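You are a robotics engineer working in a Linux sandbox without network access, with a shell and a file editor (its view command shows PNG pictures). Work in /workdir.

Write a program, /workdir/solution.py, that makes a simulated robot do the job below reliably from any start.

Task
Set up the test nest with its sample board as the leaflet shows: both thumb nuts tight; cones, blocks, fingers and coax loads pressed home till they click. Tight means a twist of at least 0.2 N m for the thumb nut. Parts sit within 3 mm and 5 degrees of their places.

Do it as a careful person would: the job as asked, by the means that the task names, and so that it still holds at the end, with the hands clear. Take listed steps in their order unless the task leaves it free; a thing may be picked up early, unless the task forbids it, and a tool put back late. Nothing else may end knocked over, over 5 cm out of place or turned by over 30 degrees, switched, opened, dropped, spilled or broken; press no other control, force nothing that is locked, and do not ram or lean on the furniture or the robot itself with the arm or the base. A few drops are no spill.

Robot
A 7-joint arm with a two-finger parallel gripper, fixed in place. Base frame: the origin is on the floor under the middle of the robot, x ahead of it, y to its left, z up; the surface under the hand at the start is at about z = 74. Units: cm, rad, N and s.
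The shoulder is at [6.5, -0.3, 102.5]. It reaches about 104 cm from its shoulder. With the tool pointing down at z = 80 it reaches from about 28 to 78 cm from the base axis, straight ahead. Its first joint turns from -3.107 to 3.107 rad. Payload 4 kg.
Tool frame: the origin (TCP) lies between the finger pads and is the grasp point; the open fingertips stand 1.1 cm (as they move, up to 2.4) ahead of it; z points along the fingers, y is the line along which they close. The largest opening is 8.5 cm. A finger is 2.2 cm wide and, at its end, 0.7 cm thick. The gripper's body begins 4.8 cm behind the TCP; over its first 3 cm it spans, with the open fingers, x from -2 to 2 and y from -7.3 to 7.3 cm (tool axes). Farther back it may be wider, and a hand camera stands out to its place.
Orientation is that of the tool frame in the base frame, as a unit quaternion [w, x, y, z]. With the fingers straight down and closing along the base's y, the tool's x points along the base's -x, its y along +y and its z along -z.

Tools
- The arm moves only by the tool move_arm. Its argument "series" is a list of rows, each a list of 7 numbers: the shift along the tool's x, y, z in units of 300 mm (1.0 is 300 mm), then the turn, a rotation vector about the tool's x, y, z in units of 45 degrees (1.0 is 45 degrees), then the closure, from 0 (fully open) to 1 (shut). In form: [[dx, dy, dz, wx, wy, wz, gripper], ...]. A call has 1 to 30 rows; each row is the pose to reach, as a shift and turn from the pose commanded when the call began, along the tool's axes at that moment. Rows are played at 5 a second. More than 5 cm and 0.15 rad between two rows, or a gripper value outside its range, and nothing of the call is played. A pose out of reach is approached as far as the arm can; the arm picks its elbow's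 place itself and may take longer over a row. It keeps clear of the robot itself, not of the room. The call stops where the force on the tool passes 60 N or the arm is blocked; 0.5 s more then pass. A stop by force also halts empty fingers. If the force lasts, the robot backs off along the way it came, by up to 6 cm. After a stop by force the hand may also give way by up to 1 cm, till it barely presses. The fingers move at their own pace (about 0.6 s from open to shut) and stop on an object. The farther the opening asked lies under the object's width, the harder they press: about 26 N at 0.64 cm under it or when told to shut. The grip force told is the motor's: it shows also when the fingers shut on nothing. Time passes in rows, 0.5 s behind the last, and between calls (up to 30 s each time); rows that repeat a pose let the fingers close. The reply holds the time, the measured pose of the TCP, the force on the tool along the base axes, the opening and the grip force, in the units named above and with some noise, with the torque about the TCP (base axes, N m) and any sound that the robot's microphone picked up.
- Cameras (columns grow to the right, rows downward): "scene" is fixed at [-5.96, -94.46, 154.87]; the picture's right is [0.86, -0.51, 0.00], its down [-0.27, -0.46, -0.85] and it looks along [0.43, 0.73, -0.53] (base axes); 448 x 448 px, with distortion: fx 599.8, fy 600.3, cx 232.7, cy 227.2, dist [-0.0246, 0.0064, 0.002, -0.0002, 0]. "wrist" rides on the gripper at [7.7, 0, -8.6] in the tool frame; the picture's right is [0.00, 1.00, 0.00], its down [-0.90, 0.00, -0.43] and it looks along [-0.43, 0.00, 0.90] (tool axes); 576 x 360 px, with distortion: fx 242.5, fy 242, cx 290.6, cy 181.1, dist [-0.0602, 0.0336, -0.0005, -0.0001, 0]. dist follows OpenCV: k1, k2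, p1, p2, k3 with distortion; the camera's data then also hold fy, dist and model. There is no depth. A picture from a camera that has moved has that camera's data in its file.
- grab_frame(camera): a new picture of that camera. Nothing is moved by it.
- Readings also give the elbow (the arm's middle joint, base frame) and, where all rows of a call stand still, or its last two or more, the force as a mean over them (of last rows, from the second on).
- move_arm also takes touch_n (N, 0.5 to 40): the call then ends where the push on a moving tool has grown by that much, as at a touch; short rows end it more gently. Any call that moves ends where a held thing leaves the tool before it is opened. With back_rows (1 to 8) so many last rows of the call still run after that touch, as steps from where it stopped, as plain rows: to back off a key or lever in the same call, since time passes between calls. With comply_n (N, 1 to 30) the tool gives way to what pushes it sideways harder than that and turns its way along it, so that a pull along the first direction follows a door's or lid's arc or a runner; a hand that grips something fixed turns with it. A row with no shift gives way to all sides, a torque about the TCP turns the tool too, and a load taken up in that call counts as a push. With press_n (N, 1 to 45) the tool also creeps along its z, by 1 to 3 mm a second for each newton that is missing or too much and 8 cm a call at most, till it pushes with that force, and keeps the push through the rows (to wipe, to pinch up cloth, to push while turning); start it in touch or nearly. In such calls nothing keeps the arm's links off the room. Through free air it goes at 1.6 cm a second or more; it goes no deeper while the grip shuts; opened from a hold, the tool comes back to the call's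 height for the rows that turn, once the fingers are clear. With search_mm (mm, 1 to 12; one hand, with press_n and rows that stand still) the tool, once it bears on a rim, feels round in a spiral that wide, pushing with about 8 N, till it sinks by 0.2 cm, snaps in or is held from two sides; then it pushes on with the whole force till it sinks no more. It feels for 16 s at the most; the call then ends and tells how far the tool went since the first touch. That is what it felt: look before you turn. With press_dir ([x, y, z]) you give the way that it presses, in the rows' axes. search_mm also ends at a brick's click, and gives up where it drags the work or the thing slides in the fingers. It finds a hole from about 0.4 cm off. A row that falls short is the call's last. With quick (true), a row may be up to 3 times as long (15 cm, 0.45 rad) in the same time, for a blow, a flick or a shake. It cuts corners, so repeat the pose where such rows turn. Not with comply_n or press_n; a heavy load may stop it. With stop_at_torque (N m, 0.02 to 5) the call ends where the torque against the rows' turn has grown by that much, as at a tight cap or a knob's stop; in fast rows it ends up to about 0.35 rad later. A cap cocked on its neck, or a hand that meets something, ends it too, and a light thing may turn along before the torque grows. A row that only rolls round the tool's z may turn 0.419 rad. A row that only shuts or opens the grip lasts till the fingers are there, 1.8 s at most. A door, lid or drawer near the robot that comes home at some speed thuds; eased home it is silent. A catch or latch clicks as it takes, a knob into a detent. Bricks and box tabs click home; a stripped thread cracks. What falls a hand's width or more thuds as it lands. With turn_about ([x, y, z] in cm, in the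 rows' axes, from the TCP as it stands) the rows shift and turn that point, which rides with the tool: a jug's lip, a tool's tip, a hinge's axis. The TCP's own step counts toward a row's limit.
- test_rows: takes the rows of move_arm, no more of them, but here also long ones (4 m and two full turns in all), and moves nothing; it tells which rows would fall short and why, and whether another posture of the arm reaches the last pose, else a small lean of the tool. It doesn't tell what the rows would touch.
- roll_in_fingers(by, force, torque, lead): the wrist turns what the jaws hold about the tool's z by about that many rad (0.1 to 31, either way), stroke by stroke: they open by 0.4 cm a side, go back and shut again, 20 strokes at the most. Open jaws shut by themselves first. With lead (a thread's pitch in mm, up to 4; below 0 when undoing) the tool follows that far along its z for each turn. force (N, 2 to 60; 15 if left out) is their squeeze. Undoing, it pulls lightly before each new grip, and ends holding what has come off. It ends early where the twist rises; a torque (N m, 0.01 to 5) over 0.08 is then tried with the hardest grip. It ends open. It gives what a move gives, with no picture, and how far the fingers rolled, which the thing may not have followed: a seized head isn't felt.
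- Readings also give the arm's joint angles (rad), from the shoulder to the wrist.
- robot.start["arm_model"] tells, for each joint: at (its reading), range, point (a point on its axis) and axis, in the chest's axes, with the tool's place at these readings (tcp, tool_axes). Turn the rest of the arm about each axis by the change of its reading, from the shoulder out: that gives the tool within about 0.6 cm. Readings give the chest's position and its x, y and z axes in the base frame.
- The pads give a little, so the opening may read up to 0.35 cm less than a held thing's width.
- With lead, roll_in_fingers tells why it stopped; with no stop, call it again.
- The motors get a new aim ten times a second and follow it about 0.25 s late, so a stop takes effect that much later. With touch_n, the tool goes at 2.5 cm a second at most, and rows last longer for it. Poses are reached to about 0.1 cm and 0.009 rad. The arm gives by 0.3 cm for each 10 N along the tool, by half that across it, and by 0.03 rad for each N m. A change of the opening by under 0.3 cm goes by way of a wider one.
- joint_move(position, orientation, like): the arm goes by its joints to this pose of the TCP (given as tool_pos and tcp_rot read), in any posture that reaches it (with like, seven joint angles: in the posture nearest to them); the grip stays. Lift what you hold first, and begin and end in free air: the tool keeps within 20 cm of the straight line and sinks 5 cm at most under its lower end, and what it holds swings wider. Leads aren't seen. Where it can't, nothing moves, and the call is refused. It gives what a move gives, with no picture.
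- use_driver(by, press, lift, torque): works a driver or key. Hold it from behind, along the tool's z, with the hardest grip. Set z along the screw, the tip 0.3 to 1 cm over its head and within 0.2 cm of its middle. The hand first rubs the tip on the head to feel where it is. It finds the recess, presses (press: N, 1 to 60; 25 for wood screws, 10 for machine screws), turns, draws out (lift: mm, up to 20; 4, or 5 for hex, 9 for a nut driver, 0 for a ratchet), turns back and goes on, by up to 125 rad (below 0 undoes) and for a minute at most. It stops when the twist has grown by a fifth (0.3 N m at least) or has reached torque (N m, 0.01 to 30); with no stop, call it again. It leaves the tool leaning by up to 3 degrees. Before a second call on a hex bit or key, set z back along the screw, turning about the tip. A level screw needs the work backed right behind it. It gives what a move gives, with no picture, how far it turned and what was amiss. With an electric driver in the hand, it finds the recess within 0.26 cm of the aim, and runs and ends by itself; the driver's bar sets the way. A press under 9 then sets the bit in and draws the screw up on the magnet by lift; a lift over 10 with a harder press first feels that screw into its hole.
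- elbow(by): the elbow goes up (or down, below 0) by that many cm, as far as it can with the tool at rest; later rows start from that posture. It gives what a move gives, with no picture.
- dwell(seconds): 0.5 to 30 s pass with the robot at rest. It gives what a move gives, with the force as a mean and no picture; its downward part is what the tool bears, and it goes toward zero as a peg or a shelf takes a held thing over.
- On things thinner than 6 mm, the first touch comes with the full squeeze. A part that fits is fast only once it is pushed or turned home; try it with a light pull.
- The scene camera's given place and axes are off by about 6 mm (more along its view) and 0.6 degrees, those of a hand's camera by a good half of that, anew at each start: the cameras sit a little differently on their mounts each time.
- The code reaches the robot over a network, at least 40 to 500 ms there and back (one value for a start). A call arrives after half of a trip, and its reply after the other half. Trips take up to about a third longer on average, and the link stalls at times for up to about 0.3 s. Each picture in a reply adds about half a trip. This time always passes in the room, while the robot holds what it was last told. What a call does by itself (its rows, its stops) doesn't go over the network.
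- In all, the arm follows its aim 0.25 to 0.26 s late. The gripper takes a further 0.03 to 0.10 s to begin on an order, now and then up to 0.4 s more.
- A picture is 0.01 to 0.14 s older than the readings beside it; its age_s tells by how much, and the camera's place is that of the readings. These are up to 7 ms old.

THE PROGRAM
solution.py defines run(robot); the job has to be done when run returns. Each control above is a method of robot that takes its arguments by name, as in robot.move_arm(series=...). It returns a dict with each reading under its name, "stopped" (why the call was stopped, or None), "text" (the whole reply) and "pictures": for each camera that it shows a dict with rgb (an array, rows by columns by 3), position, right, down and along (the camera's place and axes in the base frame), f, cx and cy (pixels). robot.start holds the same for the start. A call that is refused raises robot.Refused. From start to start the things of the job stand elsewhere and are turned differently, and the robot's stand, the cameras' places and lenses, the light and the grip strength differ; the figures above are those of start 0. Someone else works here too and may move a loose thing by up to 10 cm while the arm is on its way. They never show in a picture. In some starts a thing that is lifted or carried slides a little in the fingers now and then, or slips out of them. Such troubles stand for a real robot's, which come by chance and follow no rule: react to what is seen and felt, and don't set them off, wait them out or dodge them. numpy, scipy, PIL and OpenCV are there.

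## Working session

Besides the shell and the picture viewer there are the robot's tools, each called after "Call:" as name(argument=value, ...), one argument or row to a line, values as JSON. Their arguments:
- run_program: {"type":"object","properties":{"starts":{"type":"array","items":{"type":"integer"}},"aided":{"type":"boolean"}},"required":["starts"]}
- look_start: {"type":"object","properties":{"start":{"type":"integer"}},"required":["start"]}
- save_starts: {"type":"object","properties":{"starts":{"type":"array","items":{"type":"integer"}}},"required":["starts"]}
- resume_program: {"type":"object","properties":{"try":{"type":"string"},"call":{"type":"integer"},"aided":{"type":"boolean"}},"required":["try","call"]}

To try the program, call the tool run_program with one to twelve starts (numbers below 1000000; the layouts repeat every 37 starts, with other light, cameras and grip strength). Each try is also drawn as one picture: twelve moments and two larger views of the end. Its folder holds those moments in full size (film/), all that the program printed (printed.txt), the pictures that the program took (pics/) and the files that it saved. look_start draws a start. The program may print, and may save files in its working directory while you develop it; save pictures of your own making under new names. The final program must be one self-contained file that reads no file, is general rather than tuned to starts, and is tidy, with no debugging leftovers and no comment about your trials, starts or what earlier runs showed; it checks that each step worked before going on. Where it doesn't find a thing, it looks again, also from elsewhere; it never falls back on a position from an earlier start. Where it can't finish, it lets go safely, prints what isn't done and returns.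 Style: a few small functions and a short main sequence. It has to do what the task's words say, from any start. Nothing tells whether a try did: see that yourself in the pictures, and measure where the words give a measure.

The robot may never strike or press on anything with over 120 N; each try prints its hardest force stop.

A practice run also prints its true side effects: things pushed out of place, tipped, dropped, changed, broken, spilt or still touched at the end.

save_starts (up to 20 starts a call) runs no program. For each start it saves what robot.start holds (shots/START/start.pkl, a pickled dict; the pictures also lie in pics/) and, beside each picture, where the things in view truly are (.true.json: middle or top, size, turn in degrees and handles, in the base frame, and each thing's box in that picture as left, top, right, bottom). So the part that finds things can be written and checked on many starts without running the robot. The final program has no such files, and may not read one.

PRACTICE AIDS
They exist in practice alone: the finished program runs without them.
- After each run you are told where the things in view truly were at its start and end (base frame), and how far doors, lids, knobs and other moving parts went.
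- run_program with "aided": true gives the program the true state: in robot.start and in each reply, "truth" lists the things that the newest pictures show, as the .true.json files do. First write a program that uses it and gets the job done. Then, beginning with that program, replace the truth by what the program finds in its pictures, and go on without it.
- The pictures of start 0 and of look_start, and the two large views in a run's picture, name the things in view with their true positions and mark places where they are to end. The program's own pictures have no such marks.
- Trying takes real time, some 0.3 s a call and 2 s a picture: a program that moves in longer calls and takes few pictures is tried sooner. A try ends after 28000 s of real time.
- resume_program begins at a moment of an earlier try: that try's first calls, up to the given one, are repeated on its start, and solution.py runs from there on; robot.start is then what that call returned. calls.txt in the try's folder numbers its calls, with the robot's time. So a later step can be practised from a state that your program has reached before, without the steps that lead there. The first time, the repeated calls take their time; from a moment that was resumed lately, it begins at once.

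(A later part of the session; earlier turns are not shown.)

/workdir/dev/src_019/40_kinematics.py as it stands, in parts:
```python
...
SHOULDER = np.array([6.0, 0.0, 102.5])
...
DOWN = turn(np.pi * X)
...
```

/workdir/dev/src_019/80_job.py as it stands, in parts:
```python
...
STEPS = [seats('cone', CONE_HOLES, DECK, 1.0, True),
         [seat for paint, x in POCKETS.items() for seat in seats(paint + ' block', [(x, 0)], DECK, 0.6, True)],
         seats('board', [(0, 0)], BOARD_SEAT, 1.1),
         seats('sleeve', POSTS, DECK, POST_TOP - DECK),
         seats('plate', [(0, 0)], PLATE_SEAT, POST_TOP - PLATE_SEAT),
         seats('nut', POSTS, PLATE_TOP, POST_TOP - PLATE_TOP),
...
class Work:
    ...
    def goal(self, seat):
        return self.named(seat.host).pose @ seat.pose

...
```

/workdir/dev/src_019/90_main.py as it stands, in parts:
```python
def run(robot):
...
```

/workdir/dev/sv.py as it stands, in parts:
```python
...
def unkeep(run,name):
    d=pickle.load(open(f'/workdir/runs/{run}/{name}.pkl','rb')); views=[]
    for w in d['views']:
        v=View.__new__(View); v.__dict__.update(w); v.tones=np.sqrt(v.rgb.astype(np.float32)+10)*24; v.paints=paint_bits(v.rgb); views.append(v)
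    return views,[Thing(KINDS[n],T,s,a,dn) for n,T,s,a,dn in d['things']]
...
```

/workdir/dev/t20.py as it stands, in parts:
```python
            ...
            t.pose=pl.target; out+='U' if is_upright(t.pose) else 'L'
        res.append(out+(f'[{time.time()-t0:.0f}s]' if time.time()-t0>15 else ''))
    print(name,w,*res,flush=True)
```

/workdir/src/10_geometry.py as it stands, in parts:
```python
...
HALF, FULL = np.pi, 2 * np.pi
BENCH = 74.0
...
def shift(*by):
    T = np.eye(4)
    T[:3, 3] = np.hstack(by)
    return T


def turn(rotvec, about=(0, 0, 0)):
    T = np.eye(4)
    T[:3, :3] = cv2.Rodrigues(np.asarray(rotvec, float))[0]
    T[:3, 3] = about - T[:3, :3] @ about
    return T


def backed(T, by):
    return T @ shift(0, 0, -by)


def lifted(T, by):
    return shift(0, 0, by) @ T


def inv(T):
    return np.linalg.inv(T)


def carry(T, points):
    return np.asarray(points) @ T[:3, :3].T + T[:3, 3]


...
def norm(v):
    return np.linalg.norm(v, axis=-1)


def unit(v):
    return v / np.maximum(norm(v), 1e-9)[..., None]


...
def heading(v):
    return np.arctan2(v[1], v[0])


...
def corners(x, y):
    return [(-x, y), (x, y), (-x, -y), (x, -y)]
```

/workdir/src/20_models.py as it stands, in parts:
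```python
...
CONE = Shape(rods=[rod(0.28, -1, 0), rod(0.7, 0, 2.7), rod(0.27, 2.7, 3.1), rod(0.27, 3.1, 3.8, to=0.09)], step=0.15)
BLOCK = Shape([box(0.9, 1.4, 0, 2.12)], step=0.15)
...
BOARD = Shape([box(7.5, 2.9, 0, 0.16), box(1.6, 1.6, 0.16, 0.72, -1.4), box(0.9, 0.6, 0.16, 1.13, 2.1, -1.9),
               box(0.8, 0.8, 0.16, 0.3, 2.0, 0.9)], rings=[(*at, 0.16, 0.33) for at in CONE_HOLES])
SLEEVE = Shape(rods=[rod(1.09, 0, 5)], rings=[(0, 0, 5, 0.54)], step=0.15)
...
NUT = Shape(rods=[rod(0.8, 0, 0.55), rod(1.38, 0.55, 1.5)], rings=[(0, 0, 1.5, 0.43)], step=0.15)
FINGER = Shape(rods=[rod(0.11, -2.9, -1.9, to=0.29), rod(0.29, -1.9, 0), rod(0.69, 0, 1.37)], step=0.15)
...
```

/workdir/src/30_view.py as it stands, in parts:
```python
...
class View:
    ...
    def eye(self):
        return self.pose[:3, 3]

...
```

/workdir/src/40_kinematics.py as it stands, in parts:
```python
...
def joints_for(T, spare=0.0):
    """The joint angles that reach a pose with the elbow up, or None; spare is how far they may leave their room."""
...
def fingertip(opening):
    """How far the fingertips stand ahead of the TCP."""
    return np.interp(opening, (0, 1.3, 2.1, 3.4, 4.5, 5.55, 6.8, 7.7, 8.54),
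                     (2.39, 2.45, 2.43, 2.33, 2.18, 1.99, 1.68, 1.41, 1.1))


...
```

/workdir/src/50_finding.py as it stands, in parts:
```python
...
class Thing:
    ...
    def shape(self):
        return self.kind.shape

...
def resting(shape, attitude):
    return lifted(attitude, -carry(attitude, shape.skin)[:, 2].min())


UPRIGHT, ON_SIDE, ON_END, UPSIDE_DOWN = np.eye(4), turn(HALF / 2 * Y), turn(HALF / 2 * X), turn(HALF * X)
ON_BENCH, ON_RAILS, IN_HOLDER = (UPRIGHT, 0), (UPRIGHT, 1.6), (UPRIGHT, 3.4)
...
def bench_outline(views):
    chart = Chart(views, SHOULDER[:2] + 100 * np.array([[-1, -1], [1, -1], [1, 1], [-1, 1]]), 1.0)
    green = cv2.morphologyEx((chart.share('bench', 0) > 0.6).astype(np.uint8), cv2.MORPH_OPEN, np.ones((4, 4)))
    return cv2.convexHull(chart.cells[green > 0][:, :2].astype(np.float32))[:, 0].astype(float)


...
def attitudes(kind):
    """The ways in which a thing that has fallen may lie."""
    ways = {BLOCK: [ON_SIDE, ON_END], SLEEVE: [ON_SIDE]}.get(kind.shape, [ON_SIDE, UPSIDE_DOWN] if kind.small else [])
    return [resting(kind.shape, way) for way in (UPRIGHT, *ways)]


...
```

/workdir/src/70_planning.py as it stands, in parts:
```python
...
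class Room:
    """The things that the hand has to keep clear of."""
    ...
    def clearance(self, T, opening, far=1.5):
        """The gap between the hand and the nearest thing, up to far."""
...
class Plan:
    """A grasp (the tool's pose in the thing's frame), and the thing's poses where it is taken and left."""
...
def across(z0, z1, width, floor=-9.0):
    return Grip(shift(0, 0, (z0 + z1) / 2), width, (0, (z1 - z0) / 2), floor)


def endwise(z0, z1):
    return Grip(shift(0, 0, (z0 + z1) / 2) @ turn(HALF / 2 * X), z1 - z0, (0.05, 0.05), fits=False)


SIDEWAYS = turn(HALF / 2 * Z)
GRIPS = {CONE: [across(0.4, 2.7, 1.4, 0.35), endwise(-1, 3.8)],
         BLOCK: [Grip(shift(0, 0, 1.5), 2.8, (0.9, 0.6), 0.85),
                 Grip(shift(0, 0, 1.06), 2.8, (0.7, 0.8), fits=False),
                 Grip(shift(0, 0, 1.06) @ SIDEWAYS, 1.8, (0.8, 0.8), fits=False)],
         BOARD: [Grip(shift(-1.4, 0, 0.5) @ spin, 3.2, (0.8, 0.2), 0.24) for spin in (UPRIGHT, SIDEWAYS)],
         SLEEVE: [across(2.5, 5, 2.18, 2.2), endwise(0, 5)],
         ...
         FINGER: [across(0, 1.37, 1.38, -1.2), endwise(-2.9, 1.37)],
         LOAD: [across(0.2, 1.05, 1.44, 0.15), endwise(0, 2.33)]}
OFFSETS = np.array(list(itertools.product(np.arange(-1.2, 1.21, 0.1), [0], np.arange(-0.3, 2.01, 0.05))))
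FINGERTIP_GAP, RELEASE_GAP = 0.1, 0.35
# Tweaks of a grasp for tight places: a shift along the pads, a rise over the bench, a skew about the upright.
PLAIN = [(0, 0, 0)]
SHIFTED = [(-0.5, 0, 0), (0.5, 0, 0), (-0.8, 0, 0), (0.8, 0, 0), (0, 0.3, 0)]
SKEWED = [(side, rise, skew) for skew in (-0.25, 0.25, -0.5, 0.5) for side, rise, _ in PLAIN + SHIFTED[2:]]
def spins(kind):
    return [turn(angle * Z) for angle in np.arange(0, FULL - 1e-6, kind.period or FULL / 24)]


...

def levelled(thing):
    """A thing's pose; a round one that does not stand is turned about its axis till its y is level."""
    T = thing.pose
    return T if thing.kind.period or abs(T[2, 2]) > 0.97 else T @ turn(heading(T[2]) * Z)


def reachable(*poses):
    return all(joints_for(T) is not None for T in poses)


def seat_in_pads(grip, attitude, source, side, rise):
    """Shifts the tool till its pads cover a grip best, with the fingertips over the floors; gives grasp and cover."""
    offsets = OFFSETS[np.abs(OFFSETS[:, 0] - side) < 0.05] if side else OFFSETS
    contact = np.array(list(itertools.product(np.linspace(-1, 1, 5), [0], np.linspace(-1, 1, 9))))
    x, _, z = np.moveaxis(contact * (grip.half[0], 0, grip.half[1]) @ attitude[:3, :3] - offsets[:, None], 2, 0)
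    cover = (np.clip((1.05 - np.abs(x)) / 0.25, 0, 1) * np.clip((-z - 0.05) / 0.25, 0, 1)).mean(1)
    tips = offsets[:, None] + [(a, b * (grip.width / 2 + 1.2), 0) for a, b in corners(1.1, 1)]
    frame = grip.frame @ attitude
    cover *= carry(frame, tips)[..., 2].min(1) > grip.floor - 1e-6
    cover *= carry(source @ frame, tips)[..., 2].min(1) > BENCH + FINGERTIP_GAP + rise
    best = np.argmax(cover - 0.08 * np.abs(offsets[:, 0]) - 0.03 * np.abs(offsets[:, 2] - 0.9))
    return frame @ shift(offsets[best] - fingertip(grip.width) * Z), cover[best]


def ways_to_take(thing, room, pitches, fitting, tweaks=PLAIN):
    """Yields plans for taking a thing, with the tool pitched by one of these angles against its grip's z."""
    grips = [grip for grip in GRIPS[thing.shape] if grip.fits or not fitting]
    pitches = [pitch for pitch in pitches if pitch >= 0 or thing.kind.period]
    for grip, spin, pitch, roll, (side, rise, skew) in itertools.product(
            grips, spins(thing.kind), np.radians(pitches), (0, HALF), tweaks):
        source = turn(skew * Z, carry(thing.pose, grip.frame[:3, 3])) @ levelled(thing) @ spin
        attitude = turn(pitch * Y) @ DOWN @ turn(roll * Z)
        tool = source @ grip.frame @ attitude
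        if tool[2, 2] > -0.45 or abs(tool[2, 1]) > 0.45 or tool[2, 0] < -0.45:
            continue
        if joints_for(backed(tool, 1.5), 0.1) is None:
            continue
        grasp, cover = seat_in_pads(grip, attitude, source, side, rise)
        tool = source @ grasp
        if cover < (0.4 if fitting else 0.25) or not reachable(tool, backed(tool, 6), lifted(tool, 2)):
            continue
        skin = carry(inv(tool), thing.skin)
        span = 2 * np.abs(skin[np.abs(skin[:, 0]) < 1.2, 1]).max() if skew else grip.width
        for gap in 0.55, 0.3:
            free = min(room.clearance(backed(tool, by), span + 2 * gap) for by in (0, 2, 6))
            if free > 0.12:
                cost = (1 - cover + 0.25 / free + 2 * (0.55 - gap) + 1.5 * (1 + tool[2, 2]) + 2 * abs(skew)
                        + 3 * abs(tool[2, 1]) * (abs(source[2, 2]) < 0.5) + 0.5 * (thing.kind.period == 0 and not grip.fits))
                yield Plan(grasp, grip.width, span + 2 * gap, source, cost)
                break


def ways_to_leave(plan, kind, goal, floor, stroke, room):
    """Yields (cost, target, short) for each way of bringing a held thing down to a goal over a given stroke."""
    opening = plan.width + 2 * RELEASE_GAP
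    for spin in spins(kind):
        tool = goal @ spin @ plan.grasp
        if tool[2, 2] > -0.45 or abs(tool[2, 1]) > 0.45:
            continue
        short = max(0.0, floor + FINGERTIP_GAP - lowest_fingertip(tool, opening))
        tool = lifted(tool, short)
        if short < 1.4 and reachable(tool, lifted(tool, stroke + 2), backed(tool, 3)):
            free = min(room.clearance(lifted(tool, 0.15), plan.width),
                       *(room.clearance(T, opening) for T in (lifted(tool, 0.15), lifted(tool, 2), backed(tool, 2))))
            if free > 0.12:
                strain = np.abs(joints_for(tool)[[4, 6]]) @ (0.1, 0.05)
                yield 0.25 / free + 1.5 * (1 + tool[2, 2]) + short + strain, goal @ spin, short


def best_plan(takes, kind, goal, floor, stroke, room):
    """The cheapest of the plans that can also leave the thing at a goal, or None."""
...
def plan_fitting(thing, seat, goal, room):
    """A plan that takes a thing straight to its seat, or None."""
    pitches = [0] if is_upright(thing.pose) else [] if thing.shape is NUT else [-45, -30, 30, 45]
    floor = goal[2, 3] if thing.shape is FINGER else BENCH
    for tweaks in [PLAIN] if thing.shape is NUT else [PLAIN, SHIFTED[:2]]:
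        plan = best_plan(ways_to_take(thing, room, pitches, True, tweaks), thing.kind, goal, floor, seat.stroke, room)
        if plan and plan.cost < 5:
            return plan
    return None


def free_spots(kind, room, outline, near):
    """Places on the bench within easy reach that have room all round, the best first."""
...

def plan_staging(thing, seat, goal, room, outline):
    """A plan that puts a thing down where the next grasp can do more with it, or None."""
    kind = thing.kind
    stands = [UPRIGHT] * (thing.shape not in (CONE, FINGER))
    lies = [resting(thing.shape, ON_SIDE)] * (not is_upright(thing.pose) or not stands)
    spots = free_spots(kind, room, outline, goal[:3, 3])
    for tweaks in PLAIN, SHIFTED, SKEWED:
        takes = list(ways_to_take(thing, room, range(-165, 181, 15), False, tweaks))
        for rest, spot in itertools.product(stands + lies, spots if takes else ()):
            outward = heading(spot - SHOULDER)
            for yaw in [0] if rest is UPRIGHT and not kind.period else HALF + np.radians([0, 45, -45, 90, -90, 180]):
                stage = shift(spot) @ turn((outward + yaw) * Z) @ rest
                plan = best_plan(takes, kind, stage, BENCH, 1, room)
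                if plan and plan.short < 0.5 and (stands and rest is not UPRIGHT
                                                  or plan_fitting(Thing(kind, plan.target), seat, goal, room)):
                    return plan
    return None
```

```bash
cd /workdir; python3 - <<'E'
def sub(f,a,b,n=1):
    s=open(f).read(); assert s.count(a)>=1,(f,a); open(f,'w').write(s.replace(a,b) if n==0 else s.replace(a,b,n))
sub('src/70_planning.py',"CONE: [across(0.4, 2.7, 1.4, 0.35), endwise(-1, 3.8)]","CONE: [across(0.4, 2.7, 1.4, 0.35), across(1.3, 2.5, 1.4, 0.35), endwise(-1, 3.8)]")
E
cat > dev/t21.py <<'E'
exec(open('/workdir/dev/sv.py').read())
import cProfile,pstats
views,things=unkeep('019_start3','001_survey'); outline=bench_outline(views)
seat=STEPS[5][0]; goal=things[0].pose@seat.pose; t=[t for t in things if t.shape is NUT][0]; room=Room([o for o in things if o is not t])
spots=free_spots(t.kind,room,outline,goal[:3,3]); print(spots)
for A,nm in (ON_SIDE,'side'),(UPSIDE_DOWN,'down'):
    t.pose=shift(spots[0])@turn((heading(spots[0]-SHOULDER)+HALF)*Z)@resting(NUT,A)
    takes=list(ways_to_take(t,room,range(-165,181,15),False))
    from collections import Counter
    print(nm,Counter((round(np.degrees(np.arccos(-p.grasp[2,2]))),round(p.grasp[2,0],1)) for p in takes))
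    for rest in UPRIGHT,resting(NUT,ON_SIDE):
        seen=set()
        for p in takes:
            key=(round(np.degrees(np.arccos(-p.grasp[2,2]))),round(p.grasp[2,0],1))
            if key in seen: continue
            seen.add(key); L=list(ways_to_leave(p,t.kind,shift(spots[1])@turn((heading(spots[1]-SHOULDER)+HALF)*Z)@rest,BENCH,1,room)); print('   ',key,round(p.cost,2),len(L),min([round(l[2],2) for l in L],default=None),end=';')
        print()
cProfile.run('plan_staging(t,seat,goal,room,outline)','v/p'); pstats.Stats('v/p').sort_stats('cumtime').print_stats(14)
E
python3 dev/t21.py | cut -c1-900 | grep -v '^$'
```

```text
[array([ 65., -16.,  74.]), array([ 65., -28.,  74.]), array([ 50., -49.,  74.]), array([65., 17., 74.])]
side Counter({(75, np.float64(-1.0)): 3, (90, np.float64(-1.0)): 3, (105, np.float64(-1.0)): 3, (75, np.float64(1.0)): 2})
    (75, np.float64(-1.0)) 0.31 0 None;    (90, np.float64(-1.0)) 0.2 0 None;    (105, np.float64(-1.0)) 0.22 0 None;    (75, np.float64(1.0)) 1.47 0 None;
    (75, np.float64(-1.0)) 0.31 3 0.0;    (90, np.float64(-1.0)) 0.2 3 0.0;    (105, np.float64(-1.0)) 0.22 0 None;    (75, np.float64(1.0)) 1.47 2 0.0;
down Counter({(180, np.float64(-0.0)): 42, (165, np.float64(0.3)): 23, (165, np.float64(-0.3)): 21})
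    (165, np.float64(-0.3)) 0.6 0 None;    (180, np.float64(-0.0)) 0.5 0 None;    (165, np.float64(0.3)) 0.6 0 None;
    (165, np.float64(-0.3)) 0.6 0 None;    (180, np.float64(-0.0)) 0.5 0 None;    (165, np.float64(0.3)) 0.6 0 None;
Mon Dec 21 23:45:42 2026    v/p
         6268936 function calls (6248944 primitive calls) in 24.789 seconds
   Ordered by: cumulative time
   List reduced from 154 to 14 due to restriction <14>
   ncalls  tottime  percall  cumtime  percall filename:lineno(function)
        1    0.000    0.000   24.789   24.789 {built-in method builtins.exec}
        1    0.001    0.001   24.789   24.789 <string>:1(<module>)
        1    0.003    0.003   24.788   24.788 /workdir/src/70_planning.py:264(plan_staging)
     1669    0.375    0.000   17.683    0.011 /workdir/src/70_planning.py:168(ways_to_take)
21658/1666    0.020    0.000   10.776    0.006 {built-in method builtins.min}
     6664    0.020    0.000   10.769    0.002 /workdir/src/70_planning.py:188(<genexpr>)
     4998    2.394    0.000   10.547    0.002 /workdir/src/70_planning.py:15(clearance)
    55348    2.206    0.000    7.214    0.000 /workdir/src/40_kinematics.py:12(joints_for)
       84    0.281    0.003    7.080    0.084 /workdir/src/70_planning.py:213(best_plan)
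   196260    0.302    0.000    4.659    0.000 /workdir/src/10_geometry.py:52(norm)
   169720    1.898    0.000    4.312    0.000 /workdir/src/10_geometry.py:25(turn)
     2640    2.142    0.001    3.836    0.001 /workdir/src/70_planning.py:154(seat_in_pads)
   337963    3.767    0.000    3.767    0.000 {method 'reduce' of 'numpy.ufunc' objects}
```

```bash
cd /workdir; cat > dev/t21.py <<'E'
exec(open('/workdir/dev/sv.py').read())
for tilt in 15,30,45,60:
  print('tilt',tilt)
  for r in 30,38,46,54,62,70,78:
    row=''
    for az in range(0,181,15):
        ok=[]
        for roll in 0,HALF:
            T=shift(6+r,0,77)@turn(np.radians(az)*Z)@turn(-np.radians(tilt)*Y)@DOWN@turn(roll*Z)
            ok.append(reachable(T,backed(T,6),lifted(T,2)))
        row+=' '+'.H'[ok[0]]+'.L'[ok[1]]
    print(r,row)
g=GRIPS[NUT][0]
for p in 30,45,60,120,135,150:
    print(p,[round(seat_in_pads(g,turn(np.radians(p)*Y)@DOWN,shift(50,0,BENCH)@resting(NUT,A)@turn(s*Z),0,0)[1],2) for A in (UPRIGHT,ON_SIDE,UPSIDE_DOWN) for s in (0,HALF)])
E
python3 dev/t21.py | sed 's/np.float64//g'
```

```text
tilt 15
30  .. .. .. .. HL HL HL HL HL .L .L .L .L
38  .. .. HL HL HL HL HL HL HL HL .L .L .L
46  H. HL HL HL HL HL HL HL HL HL .L .L .L
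54  H. HL HL HL HL HL HL HL HL HL HL .L .L
62  H. HL HL HL HL HL HL HL HL HL HL .L .L
70  H. H. HL HL HL HL HL .. .. .. .. .. ..
78  H. H. HL HL .. .. .. .. .. .. .. .. ..
tilt 30
30  .. .. .. .. .. .L .L .L .L .L .L .L .L
38  .. .. .. .L .L HL HL HL HL .L .L .L .L
46  .. .. .. HL HL HL HL HL HL HL .L .L .L
54  .. .. HL HL HL HL HL HL HL HL .L .. ..
62  .. HL HL HL HL HL HL HL .. .. .. .. ..
70  H. HL HL HL HL HL HL .. .. .. .. .. ..
78  H. HL HL HL HL .. .. .. .. .. .. .. ..
tilt 45
30  .. .. .. .. .L .L .L .L .L .L .L .L .L
38  .. .. .. .L .L .L .L .L .L .L .L .L .L
46  .. .. .. .L .L HL HL HL HL HL .. .. ..
54  .. .. .. HL HL HL HL HL HL .. .. .. ..
62  .. .. .. HL HL HL HL .. .. .. .. .. ..
70  .. .. HL HL HL HL .. .. .. .. .. .. ..
78  .. HL HL HL HL .. .. .. .. .. .. .. ..
tilt 60
30  .. .. .. .. .L .L .L .L .L .L .L .L .L
38  .. .. .. .L .L .L .L .L .L .L .. .. ..
46  .. .. .. .L .L .L HL HL HL .. .. .. ..
54  .. .. .. .L .L HL HL HL .. .. .. .. ..
62  .. .. .. .L HL HL HL .. .. .. .. .. ..
70  .. .. .. HL HL HL .. .. .. .. .. .. ..
78  .. .. .. HL HL .. .. .. .. .. .. .. ..
30 [(0.87), (0.87), (0.87), (0.64), (0.0), (0.0)]
45 [(0.87), (0.87), (0.87), (0.67), (0.0), (0.0)]
60 [(0.87), (0.87), (0.87), (0.87), (0.0), (0.0)]
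120 [(1.0), (1.0), (1.0), (1.0), (0.0), (0.0)]
135 [(1.0), (1.0), (1.0), (1.0), (0.0), (0.0)]
150 [(1.0), (1.0), (1.0), (1.0), (0.0), (0.0)]
```

```bash
cd /workdir; python3 - <<'E'
def sub(f,a,b,n=1):
    s=open(f).read(); assert s.count(a)>=1,(f,a); open(f,'w').write(s.replace(a,b) if n==0 else s.replace(a,b,n))
f='src/70_planning.py'
sub('src/10_geometry.py',"    return np.linalg.norm(v, axis=-1)","    return np.sqrt(np.einsum('...i,...i', v, v))")
sub(f,"""    grips = [grip for grip in GRIPS[thing.shape] if grip.fits or not fitting]
""","""    grips = [grip if fitting or thing.shape is BOARD else replace(grip, floor=-9.0)
             for grip in GRIPS[thing.shape] if grip.fits or not fitting]
""")
sub(f,"HALF + np.radians([0, 45, -45, 90, -90, 180]):","np.radians([100, -100, 125, -125, 75, -75]):")
E
(timeout 570 python3 dev/t20.py 1 6 cone "red block" sleeve > v/o1 2>&1 & timeout 570 python3 dev/t20.py 2 6 nut finger load > v/o2 2>&1; wait); cat v/o1 v/o2
```

```text
cone side LF LF[33s] LF LF LF LF
red block side LLLLL LLLLL X(gap 1.3 r 50 k8)[34s] LLLLL LLLLL LLLLL
red block down X(gap 0.2 r 49 k9)[38s] X(gap 0.4 r 36 k8)[21s] X(gap 1.5 r 47 k12)[30s] X(gap 7.4 r 63 k3)[29s] X(gap 1.0 r 44 k5)[44s] X(gap 0.4 r 51 k12)[49s]
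red block end X(gap 0.4 r 42 k5)[15s] X(gap 0.6 r 34 k8)[16s] X(gap 3.1 r 69 k1) X(gap 2.3 r 29 k8) X(gap 0.1 r 38 k4) X(gap 0.5 r 45 k7)
sleeve side UF F UF F F LF
nut side UF LUF LLLLL LLLLL LUF LUF
nut down LUF LUF LUF LUF X(gap 6.8 r 26 k12)[28s] LUF
finger side LF F LF LF LF LF
```

```bash
cd /workdir; python3 - <<'E'
def sub(f,a,b,n=1):
    s=open(f).read(); assert s.count(a)>=1,(f,a); open(f,'w').write(s.replace(a,b) if n==0 else s.replace(a,b,n))
sub('src/50_finding.py',"UPRIGHT, ON_SIDE, ON_END, UPSIDE_DOWN = np.eye(4), turn(HALF / 2 * Y), turn(HALF / 2 * X), turn(HALF * X)",
"UPRIGHT, SIDEWAYS, ON_SIDE, UPSIDE_DOWN = np.eye(4), turn(HALF / 2 * Z), turn(HALF / 2 * Y), turn(HALF * X)\nON_END = ON_SIDE @ SIDEWAYS")
f='src/70_planning.py'
sub(f,"SIDEWAYS = turn(HALF / 2 * Z)\n","")
s=open(f).read()
a=s.index('def seat_in_pads'); b=s.index('def ways_to_leave')
s=s[:a]+'''def seat_in_pads(grip, attitude, side, floors):
    """Shifts the tool till its pads cover a grip best; gives the grasp and the share that is covered.

    The fingertips stay above the floors, each an upward direction in the thing's frame and a height along it.
    """
    offsets = OFFSETS[np.abs(OFFSETS[:, 0] - side) < 0.05] if side else OFFSETS
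    frame = grip.frame @ attitude
    tips = carry(frame, offsets[:, None] + [(a, b * (grip.width / 2 + 1.2), 0) for a, b in corners(1.1, 1)])
    offsets = offsets[np.all([(tips @ up).min(1) > height - 1e-6 for up, height in floors], 0)]
    if not len(offsets):
        return frame, 0.0
    x, _, z = np.moveaxis(CONTACT * (grip.half[0], 0, grip.half[1]) @ attitude[:3, :3] - offsets[:, None], 2, 0)
    cover = (np.clip((1.05 - np.abs(x)) / 0.25, 0, 1) * np.clip((-z - 0.05) / 0.25, 0, 1)).mean(1)
    best = np.argmax(cover - 0.08 * np.abs(offsets[:, 0]) - 0.03 * np.abs(offsets[:, 2] - 0.9))
    return frame @ shift(offsets[best] - fingertip(grip.width) * Z), cover[best]


def floor_ahead(shape, grip, pointing, rest):
    """The floor that the fingertips will meet in the nest, or where the thing is put down in a given rest."""
    if rest is None or shape is BOARD:
        return Z, grip.floor
    up = rest[2, :3]
    if abs(up[2]) < 0.5:
        up = -unit(pointing * (np.abs(up) if shape is BLOCK else (1, 1, 0)))
    return up, (shape.skin @ up).min() + FINGERTIP_GAP


def ways_to_take(thing, room, pitches, rest=None, tweaks=PLAIN):
    """Yields plans for taking a thing to its seat or to a rest, with the tool at one of these angles to its grip."""
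    grips = [grip for grip in GRIPS[thing.shape] if grip.fits or rest is not None]
    pitches = [pitch for pitch in pitches if pitch >= 0 or thing.kind.period]
    for grip, spin, pitch, roll, (side, rise, skew) in itertools.product(
            grips, spins(thing.kind), np.radians(pitches), (0, HALF), tweaks):
        source = turn(skew * Z, carry(thing.pose, grip.frame[:3, 3])) @ levelled(thing) @ spin
        attitude = turn(pitch * Y) @ DOWN @ turn(roll * Z)
        tool, pointing = source @ grip.frame @ attitude, (grip.frame @ attitude)[:3, 2]
        if not is_steep(tool) or tool[2, 0] < -0.45:
            continue
        ahead = floor_ahead(thing.shape, grip, pointing, rest)
        if pointing @ ahead[0] > -0.45 or joints_for(backed(tool, 1.5), 0.1) is None:
            continue
        bench = source[2, :3], BENCH + FINGERTIP_GAP + rise - source[2, 3]
        grasp, cover = seat_in_pads(grip, attitude, side, [bench, ahead])
        tool = source @ grasp
        if cover < (0.4 if rest is None else 0.25) or not reachable(tool, backed(tool, 6), lifted(tool, 2)):
            continue
        skin = carry(inv(tool), thing.skin)
        span = 2 * np.abs(skin[np.abs(skin[:, 0]) < 1.2, 1]).max() if skew else grip.width
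        awkward = 2 * abs(skew) + 3 * abs(tool[2, 1]) * (abs(source[2, 2]) < 0.5) + 1.5 * (1 + tool[2, 2])
        awkward += 0.5 * (not thing.kind.period and not grip.fits)
        for gap in 0.55, 0.3:
            free = min(room.clearance(backed(tool, by), span + 2 * gap) for by in (0, 2, 6))
            if free > 0.12:
                cost = 1 - cover + 0.25 / free + 2 * (0.55 - gap) + awkward
                yield Plan(grasp, grip.width, span + 2 * gap, source, cost)
                break


'''+s[b:]
s=s.replace('''def levelled(thing):''','''def is_steep(tool):
    return tool[2, 2] < -0.45 and abs(tool[2, 1]) < 0.45


def levelled(thing):''')
s=s.replace("        if tool[2, 2] > -0.45 or abs(tool[2, 1]) > 0.45:\n","        if not is_steep(tool):\n")
s=s.replace("FINGERTIP_GAP, RELEASE_GAP =","CONTACT = np.array(list(itertools.product(np.linspace(-1, 1, 5), [0], np.linspace(-1, 1, 9))))\nANY_PITCH = range(-165, 181, 15)\nFINGERTIP_GAP, RELEASE_GAP =")
s=s.replace("ways_to_take(thing, room, pitches, True, tweaks)","ways_to_take(thing, room, pitches, None, tweaks)")
a=s.index('def plan_staging')
s=s[:a]+'''def plan_staging(thing, seat, goal, room, outline):
    """A plan that puts a thing down where the next grasp can fit it, or at least turn it further upright; or None."""
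    kind = thing.kind
    rests = [rest for rest in attitudes(kind) if thing.shape not in (CONE, FINGER) or abs(rest[2, 2]) < 0.5]
    rests = [rest for k, rest in enumerate(rests) if k == 0 or rest[2, 2] > thing.pose[2, 2] - 0.5]
    spots = free_spots(kind, room, outline, goal[:3, 3])
    for tweaks, (k, rest) in itertools.product((PLAIN, SHIFTED, SKEWED), enumerate(rests)):
        takes = list(ways_to_take(thing, room, ANY_PITCH, rest, tweaks))
        yaws = np.radians([100, -100, 125, -125, 75, -75] if kind.period or abs(rest[2, 2]) < 0.5 else [0])
        for spot, yaw in itertools.product(spots if takes else (), yaws):
            plan = best_plan(takes, kind, shift(spot) @ turn((heading(spot - SHOULDER) + yaw) * Z) @ rest, BENCH, 1, room)
            if plan and plan.short < 0.3:
                staged = Thing(kind, plan.target)
                onward = (ways_to_take(staged, room, ANY_PITCH, other) for other in rests[:k] if other[2, 2] > rest[2, 2] + 0.5)
                if plan_fitting(staged, seat, goal, room) or any(itertools.chain(*onward)):
                    return plan
    return None
'''
open(f,'w').write(s)
sub('src/50_finding.py',"ways = {BLOCK: [ON_SIDE, ON_END], SLEEVE","ways = {BLOCK: [ON_SIDE, ON_END, UPSIDE_DOWN], SLEEVE")
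E
(timeout 570 python3 dev/t20.py 1 6 "red block" cone sleeve > v/o1 2>&1 & timeout 570 python3 dev/t20.py 2 6 nut load finger > v/o2 2>&1; wait); cat v/o1 v/o2
```

```text
red block side UF LUF UF LUF LUF LUF
red block down LLLUF[49s] LLUF LUF LLLUF LLLLL[17s] LLLLL[18s]
red block end LUF LUF LUF LUF LUF LUF
cone side LF LF LF LF LF LF
sleeve side LF LF LF UF LF UF
nut side UF LUF LLLLL LLLLL LUF UF
nut down LUF LUF LUF LUF LLUF LUF
```

```bash
cd /workdir; sed -i 's/res.append(out+/out+=(f"(k{k} i{idx})" if out[-1]!="F" else ""); pickle.dump(([(x.kind.name,x.pose,x.score,x.askew,x.done) for x in things],things.index(t),idx,outline),open(f"v\/case_{name[:3]}{w}{n}.pkl","wb")) if "F" not in out else 0; res.append(out+/' dev/t20.py
cat > dev/t21.py <<'E'
exec(open('/workdir/dev/sv.py').read())
from collections import Counter
views,things=unkeep('019_start3','001_survey'); outline=bench_outline(views)
for name,si in ('load',7),('nut',5),('red block',1):
  seat=[s for s in STEPS[si] if s.kind.name==name][0]; goal=things[0].pose@seat.pose; t=[t for t in things if t.kind.name==name][0]; room=Room([o for o in things if o is not t])
  for r in 44,54,64:
    spot=SHOULDER*(1,1,0)+(r,0,BENCH); empty=Room([])
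    for yaw in 100,125,75:
        t.pose=shift(spot)@turn(np.radians(yaw)*Z)@resting(t.shape,ON_SIDE)
        takes=list(ways_to_take(t,empty,ANY_PITCH,UPRIGHT))
        print(name,r,yaw,sorted({round(np.degrees(np.arccos(-p.grasp[2,2]))) for p in takes}),[(lambda p:p and (round(float(p.cost),1),round(float(p.short),1)))(best_plan(takes,t.kind,shift(SHOULDER*(1,1,0)+(r2,0,BENCH))@turn(1.75*Z),BENCH,1,empty)) for r2 in (44,54,64)],bool(plan_fitting(t,seat,goal,empty)))
E
python3 dev/t21.py
```

```text
load 44 100 [] [None, None, None] False
load 44 125 [] [None, None, None] False
load 44 75 [] [None, None, None] False
load 54 100 [] [None, None, None] False
load 54 125 [] [None, None, None] False
load 54 75 [] [None, None, None] False
load 64 100 [] [None, None, None] False
load 64 125 [] [None, None, None] False
load 64 75 [] [None, None, None] False
nut 44 100 [30, 45, 60] [(1.5, 0.0), (1.6, 0.0), (1.6, 0.0)] False
nut 44 125 [30, 60] [(2.8, 0.0), (2.8, 0.0), (2.8, 0.0)] False
nut 44 75 [30, 45, 60] [(1.5, 0.0), (1.6, 0.0), (1.6, 0.0)] False
nut 54 100 [30, 45, 60] [(1.5, 0.0), (1.6, 0.0), (1.6, 0.0)] False
nut 54 125 [30, 45, 60] [(1.5, 0.0), (1.6, 0.0), (1.6, 0.0)] False
nut 54 75 [45, 60] [(1.5, 0.0), (1.6, 0.0), (1.6, 0.0)] False
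nut 64 100 [30, 45, 60] [(1.5, 0.0), (1.6, 0.0), (1.6, 0.0)] False
nut 64 125 [30, 45, 60] [(1.5, 0.0), (1.6, 0.0), (1.6, 0.0)] False
nut 64 75 [60] [None, None, None] False
red block 44 100 [45, 60] [(1.8, 0.0), (1.8, 0.0), (1.8, 0.0)] False
red block 44 125 [60] [None, None, None] False
red block 44 75 [30, 45, 60] [(1.8, 0.0), (1.8, 0.0), (1.8, 0.0)] False
red block 54 100 [30, 45, 60] [(1.8, 0.0), (1.8, 0.0), (1.8, 0.0)] False
red block 54 125 [45, 60] [(1.8, 0.0), (1.8, 0.0), (1.8, 0.0)] False
red block 54 75 [45, 60] [(1.8, 0.0), (1.8, 0.0), (1.8, 0.0)] False
red block 64 100 [30, 45, 60] [(1.8, 0.0), (1.8, 0.0), (1.8, 0.0)] False
red block 64 125 [30, 45, 60] [(1.8, 0.0), (1.8, 0.0), (1.8, 0.0)] False
red block 64 75 [60] [None, None, None] False
```

```bash
cd /workdir; python3 - <<'E'
f='src/70_planning.py'
s=open(f).read()
a=s.index('def plan_staging')
s=s[:a]+'''def stagings(thing, room, rest, spots, tweaks=PLAIN):
    """Yields plans that put a thing down in a given rest; one that lies is left pointing across the arm."""
    takes = list(ways_to_take(thing, room, ANY_PITCH, rest, tweaks))
    yaws = np.radians([100, -100, 125, -125, 75, -75] if thing.kind.period or abs(rest[2, 2]) < 0.5 else [0])
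    for spot, yaw in itertools.product(spots if takes else (), yaws):
        stage = shift(spot) @ turn((heading(spot - SHOULDER) + yaw) * Z) @ rest
        plan = best_plan(takes, thing.kind, stage, BENCH, 1, room)
        if plan and plan.short < 0.3:
            yield plan


def plan_staging(thing, seat, goal, room, outline):
    """A plan that puts a thing down where the next grasp can fit it, or at least turn it further upright; or None."""
    rests = [rest for rest in attitudes(thing.kind) if thing.shape not in (CONE, FINGER) or abs(rest[2, 2]) < 0.5]
    rests = rests[:1] + [rest for rest in rests[1:] if rest[2, 2] > thing.pose[2, 2] - 0.5]
    spots = free_spots(thing.kind, room, outline, goal[:3, 3])
    for tweaks, rest in itertools.product((PLAIN, SHIFTED, SKEWED), rests):
        for plan in stagings(thing, room, rest, spots, tweaks):
            staged = Thing(thing.kind, plan.target)
            onward = (stagings(staged, room, other, spots) for other in rests if other[2, 2] > rest[2, 2] + 0.5)
            if plan_fitting(staged, seat, goal, room) or any(itertools.chain(*onward)):
                return plan
    return None
'''
s=s.replace("LOAD: [across(0.2, 1.05, 1.44, 0.15), endwise(0, 2.33)]","LOAD: [across(0.2, 1.05, 1.44, 0.15), replace(across(1.2, 2.33, 1.23), fits=False), endwise(0, 2.33)]")
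open(f,'w').write(s)
E
(timeout 400 python3 dev/t20.py 1 8 "red block" > v/o1 2>&1 & timeout 400 python3 dev/t20.py 2 8  load nut finger > v/o2 2>&1; wait); cat v/o1 v/o2
```

```text
red block side UF LUF UF LUF LUF LUF X(gap 0.8 r 70 k6)(k6 i5)[21s] LUF
red block down LLUF LLUF LLUF LLUF LUF LUF LUF LLUF
red block end LUF LUF LUF X(gap 1.1 r 49 k9)(k9 i5)[20s] LUF LUF LUF LUF
load side UF LUF[16s] UF LUF[18s] LUF LUF LUF UF
load down LUF LUF LUF LUF LLUF[26s] LUF LUF LLUF[16s]
nut side LUF LUF LUF LUF LUF LUF LUF LUF
nut down LLUF[19s] LUF LUF LUF LUF LUF LUF LLUF
```

```bash
cd /workdir; grep -A7 "^sleeve direct" runs/019_start*/log.txt | grep -h "bear" | awk '{print $0}' | sed 's/.*bear//' | cut -c1-50 | head -30 | column -c 200;  grep -A9 "^\(plate\|board\) direct" runs/019_start*/log.txt | grep -h "bear" | sed 's/.*bear//' | cut -c1-50 | column -c 200; grep -h "^  top" runs/019_start{3,4,11}/log.txt | head -12
```

```text
  top [0.05 0.01 0.03] [ 0.2 -1.2  4.5]
  top [0.06 0.01 0.03] [-0.9  0.1  2.6] True
  top [-0.04  0.01  0.02] [-1.8 -0.1  6.5]
  top [-0.04  0.01  0.02] [ 0.5 -0.3  2.2] True
  top [-0.02  0.01  0.02] [-1.2 -0.5  5. ]
  top [-0.03  0.01  0.02] [-0.1  0.9  2.4] True
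  top [ 0.06 -0.    0.05] [-1.  -0.4  5.6]
  top [ 0.06 -0.    0.05] [-0.5 -0.4  2.4] True
  top [ 0.07  0.   -0.  ] [ 0.  -0.5  5.3]
  top [0.06 0.01 0.01] [ 0.9 -1.6  2.8] True
  top [0.03 0.02 0.02] [-0.1  0.   5.3]
  top [0.03 0.02 0.03] [ 0.1 -0.6  2.3] Truebash: column: command not found
bash: column: command not found
```

```bash
cd /workdir; for k in 3 4 6 11 12; do grep -h "^\S\|bear\|press" runs/019_start$k/log.txt | awk '/^[a-z]/{n=$1} /^  bear/{ if(n=="sleeve"||n=="plate"||n=="board") print n,$0}' | cut -c1-60; done | column -c 200
```

```text
bash: column: command not found
```

```bash
cd /workdir; for k in 1 2 3 4 6 8 11 12; do grep -h "^\S\|bear\|press" runs/019_start$k/log.txt | awk '/^[a-z]/{n=$1} /^  bear/{ if(n=="sleeve"||n=="plate"||n=="board") print n,$0}' | sed 's/bear//; s/  */ /g' | cut -c1-46| paste -s -d'|'; done
```

```text
board [0.05 0.02 0.13] [-0.5 0.9 4.3] 3.21 []|sleeve [-0.03 0.03 -0. ] [-1.5 1.9 5.8] 2.08 [|sleeve [-0.06 0.07 0. ] [-3.4 1.6 4.4] 2.16 []|plate [-0.05 0.04 0.05] [-1.2 1.7 3. ] 4.98 []
board [ 0.01 -0.01 0.07] [-1.1 -0.7 4.2] 3.22 |sleeve [-0.01 -0.01 -0.02] [-2.2 -0.6 5.5] 2.1|sleeve [0.01 0.02 0.01] [-1.3 -0.8 5.8] 2.06 [|plate [0.06 0.02 0.03] [-0.4 -0.6 3.9] 5.00 []
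board [ 0. -0.01 0.07] [-0.1 0.5 3.5] 3.17 []|sleeve [-0.01 0.02 -0.02] [-0.9 0.2 4.2] 2.06 |sleeve [ 0.01 0.03 -0.01] [-1.9 0.6 5.5] 2.13 |plate [-0.03 -0.04 0.1 ] [-0.3 -0.3 2.1] 5.04 
board [ 0.01 -0.02 0.09] [-1.3 -0.5 5.1] 3.21 |sleeve [-0. -0.05 0.01] [ 0.2 -2.2 4.6] 2.03 [|sleeve [ 0.03 -0.02 0.01] [-1.1 0.9 4.9] 2.19 |plate [ 0.01 -0.01 0.06] [-0.3 0.3 4.3] 5.00 [
board [0.04 0.05 0.1 ] [-1.3 -0.8 5. ] 3.19 []|sleeve [-0.03 0.01 -0.01] [-2.3 -1.6 3.5] 2.17|sleeve [-0.03 -0.06 -0.02] [-3.8 -2.5 5.2] 2.2|plate [ 0.03 -0.03 0.09] [-3.2 -1. 4.9] 5.01 [
board [ 0.02 -0.05 -0.02] [ 0.2 -1.5 5. ] 3.20|sleeve [ 0.04 0.02 -0.01] [-0.8 -0.5 4.6] 2.17|sleeve [ 0.01 -0.01 -0. ] [0. 0.4 5.1] 2.18 []|plate [-0.03 -0.04 -0.01] [-0.3 -0.2 3.2] 4.99
board [0.03 0.01 0.08] [-2.1 -0.2 3.7] 3.21 []|sleeve [-0.1 0.03 -0. ] [-6.7 0.1 5.5] 2.10 []|sleeve [ 0.03 -0.02 5.8 ] [-1.1 -0.4 4.8] 2.11|plate [-0.01 0.01 0.04] [-0.9 -0.5 4.9] 5.02 [
board [0. 0.04 0.08] [-1.2 -1. 4.6] 3.20 []|sleeve [-0.01 0.03 -0.22] [-1.6 -1.3 6.5] 2.06|sleeve [ 0.01 -0.02 5.78] [-1.4 0.9 5. ] 2.15 |plate [ 0.03 -0.02 0.04] [-1.3 0.2 5.2] 4.98 [
```

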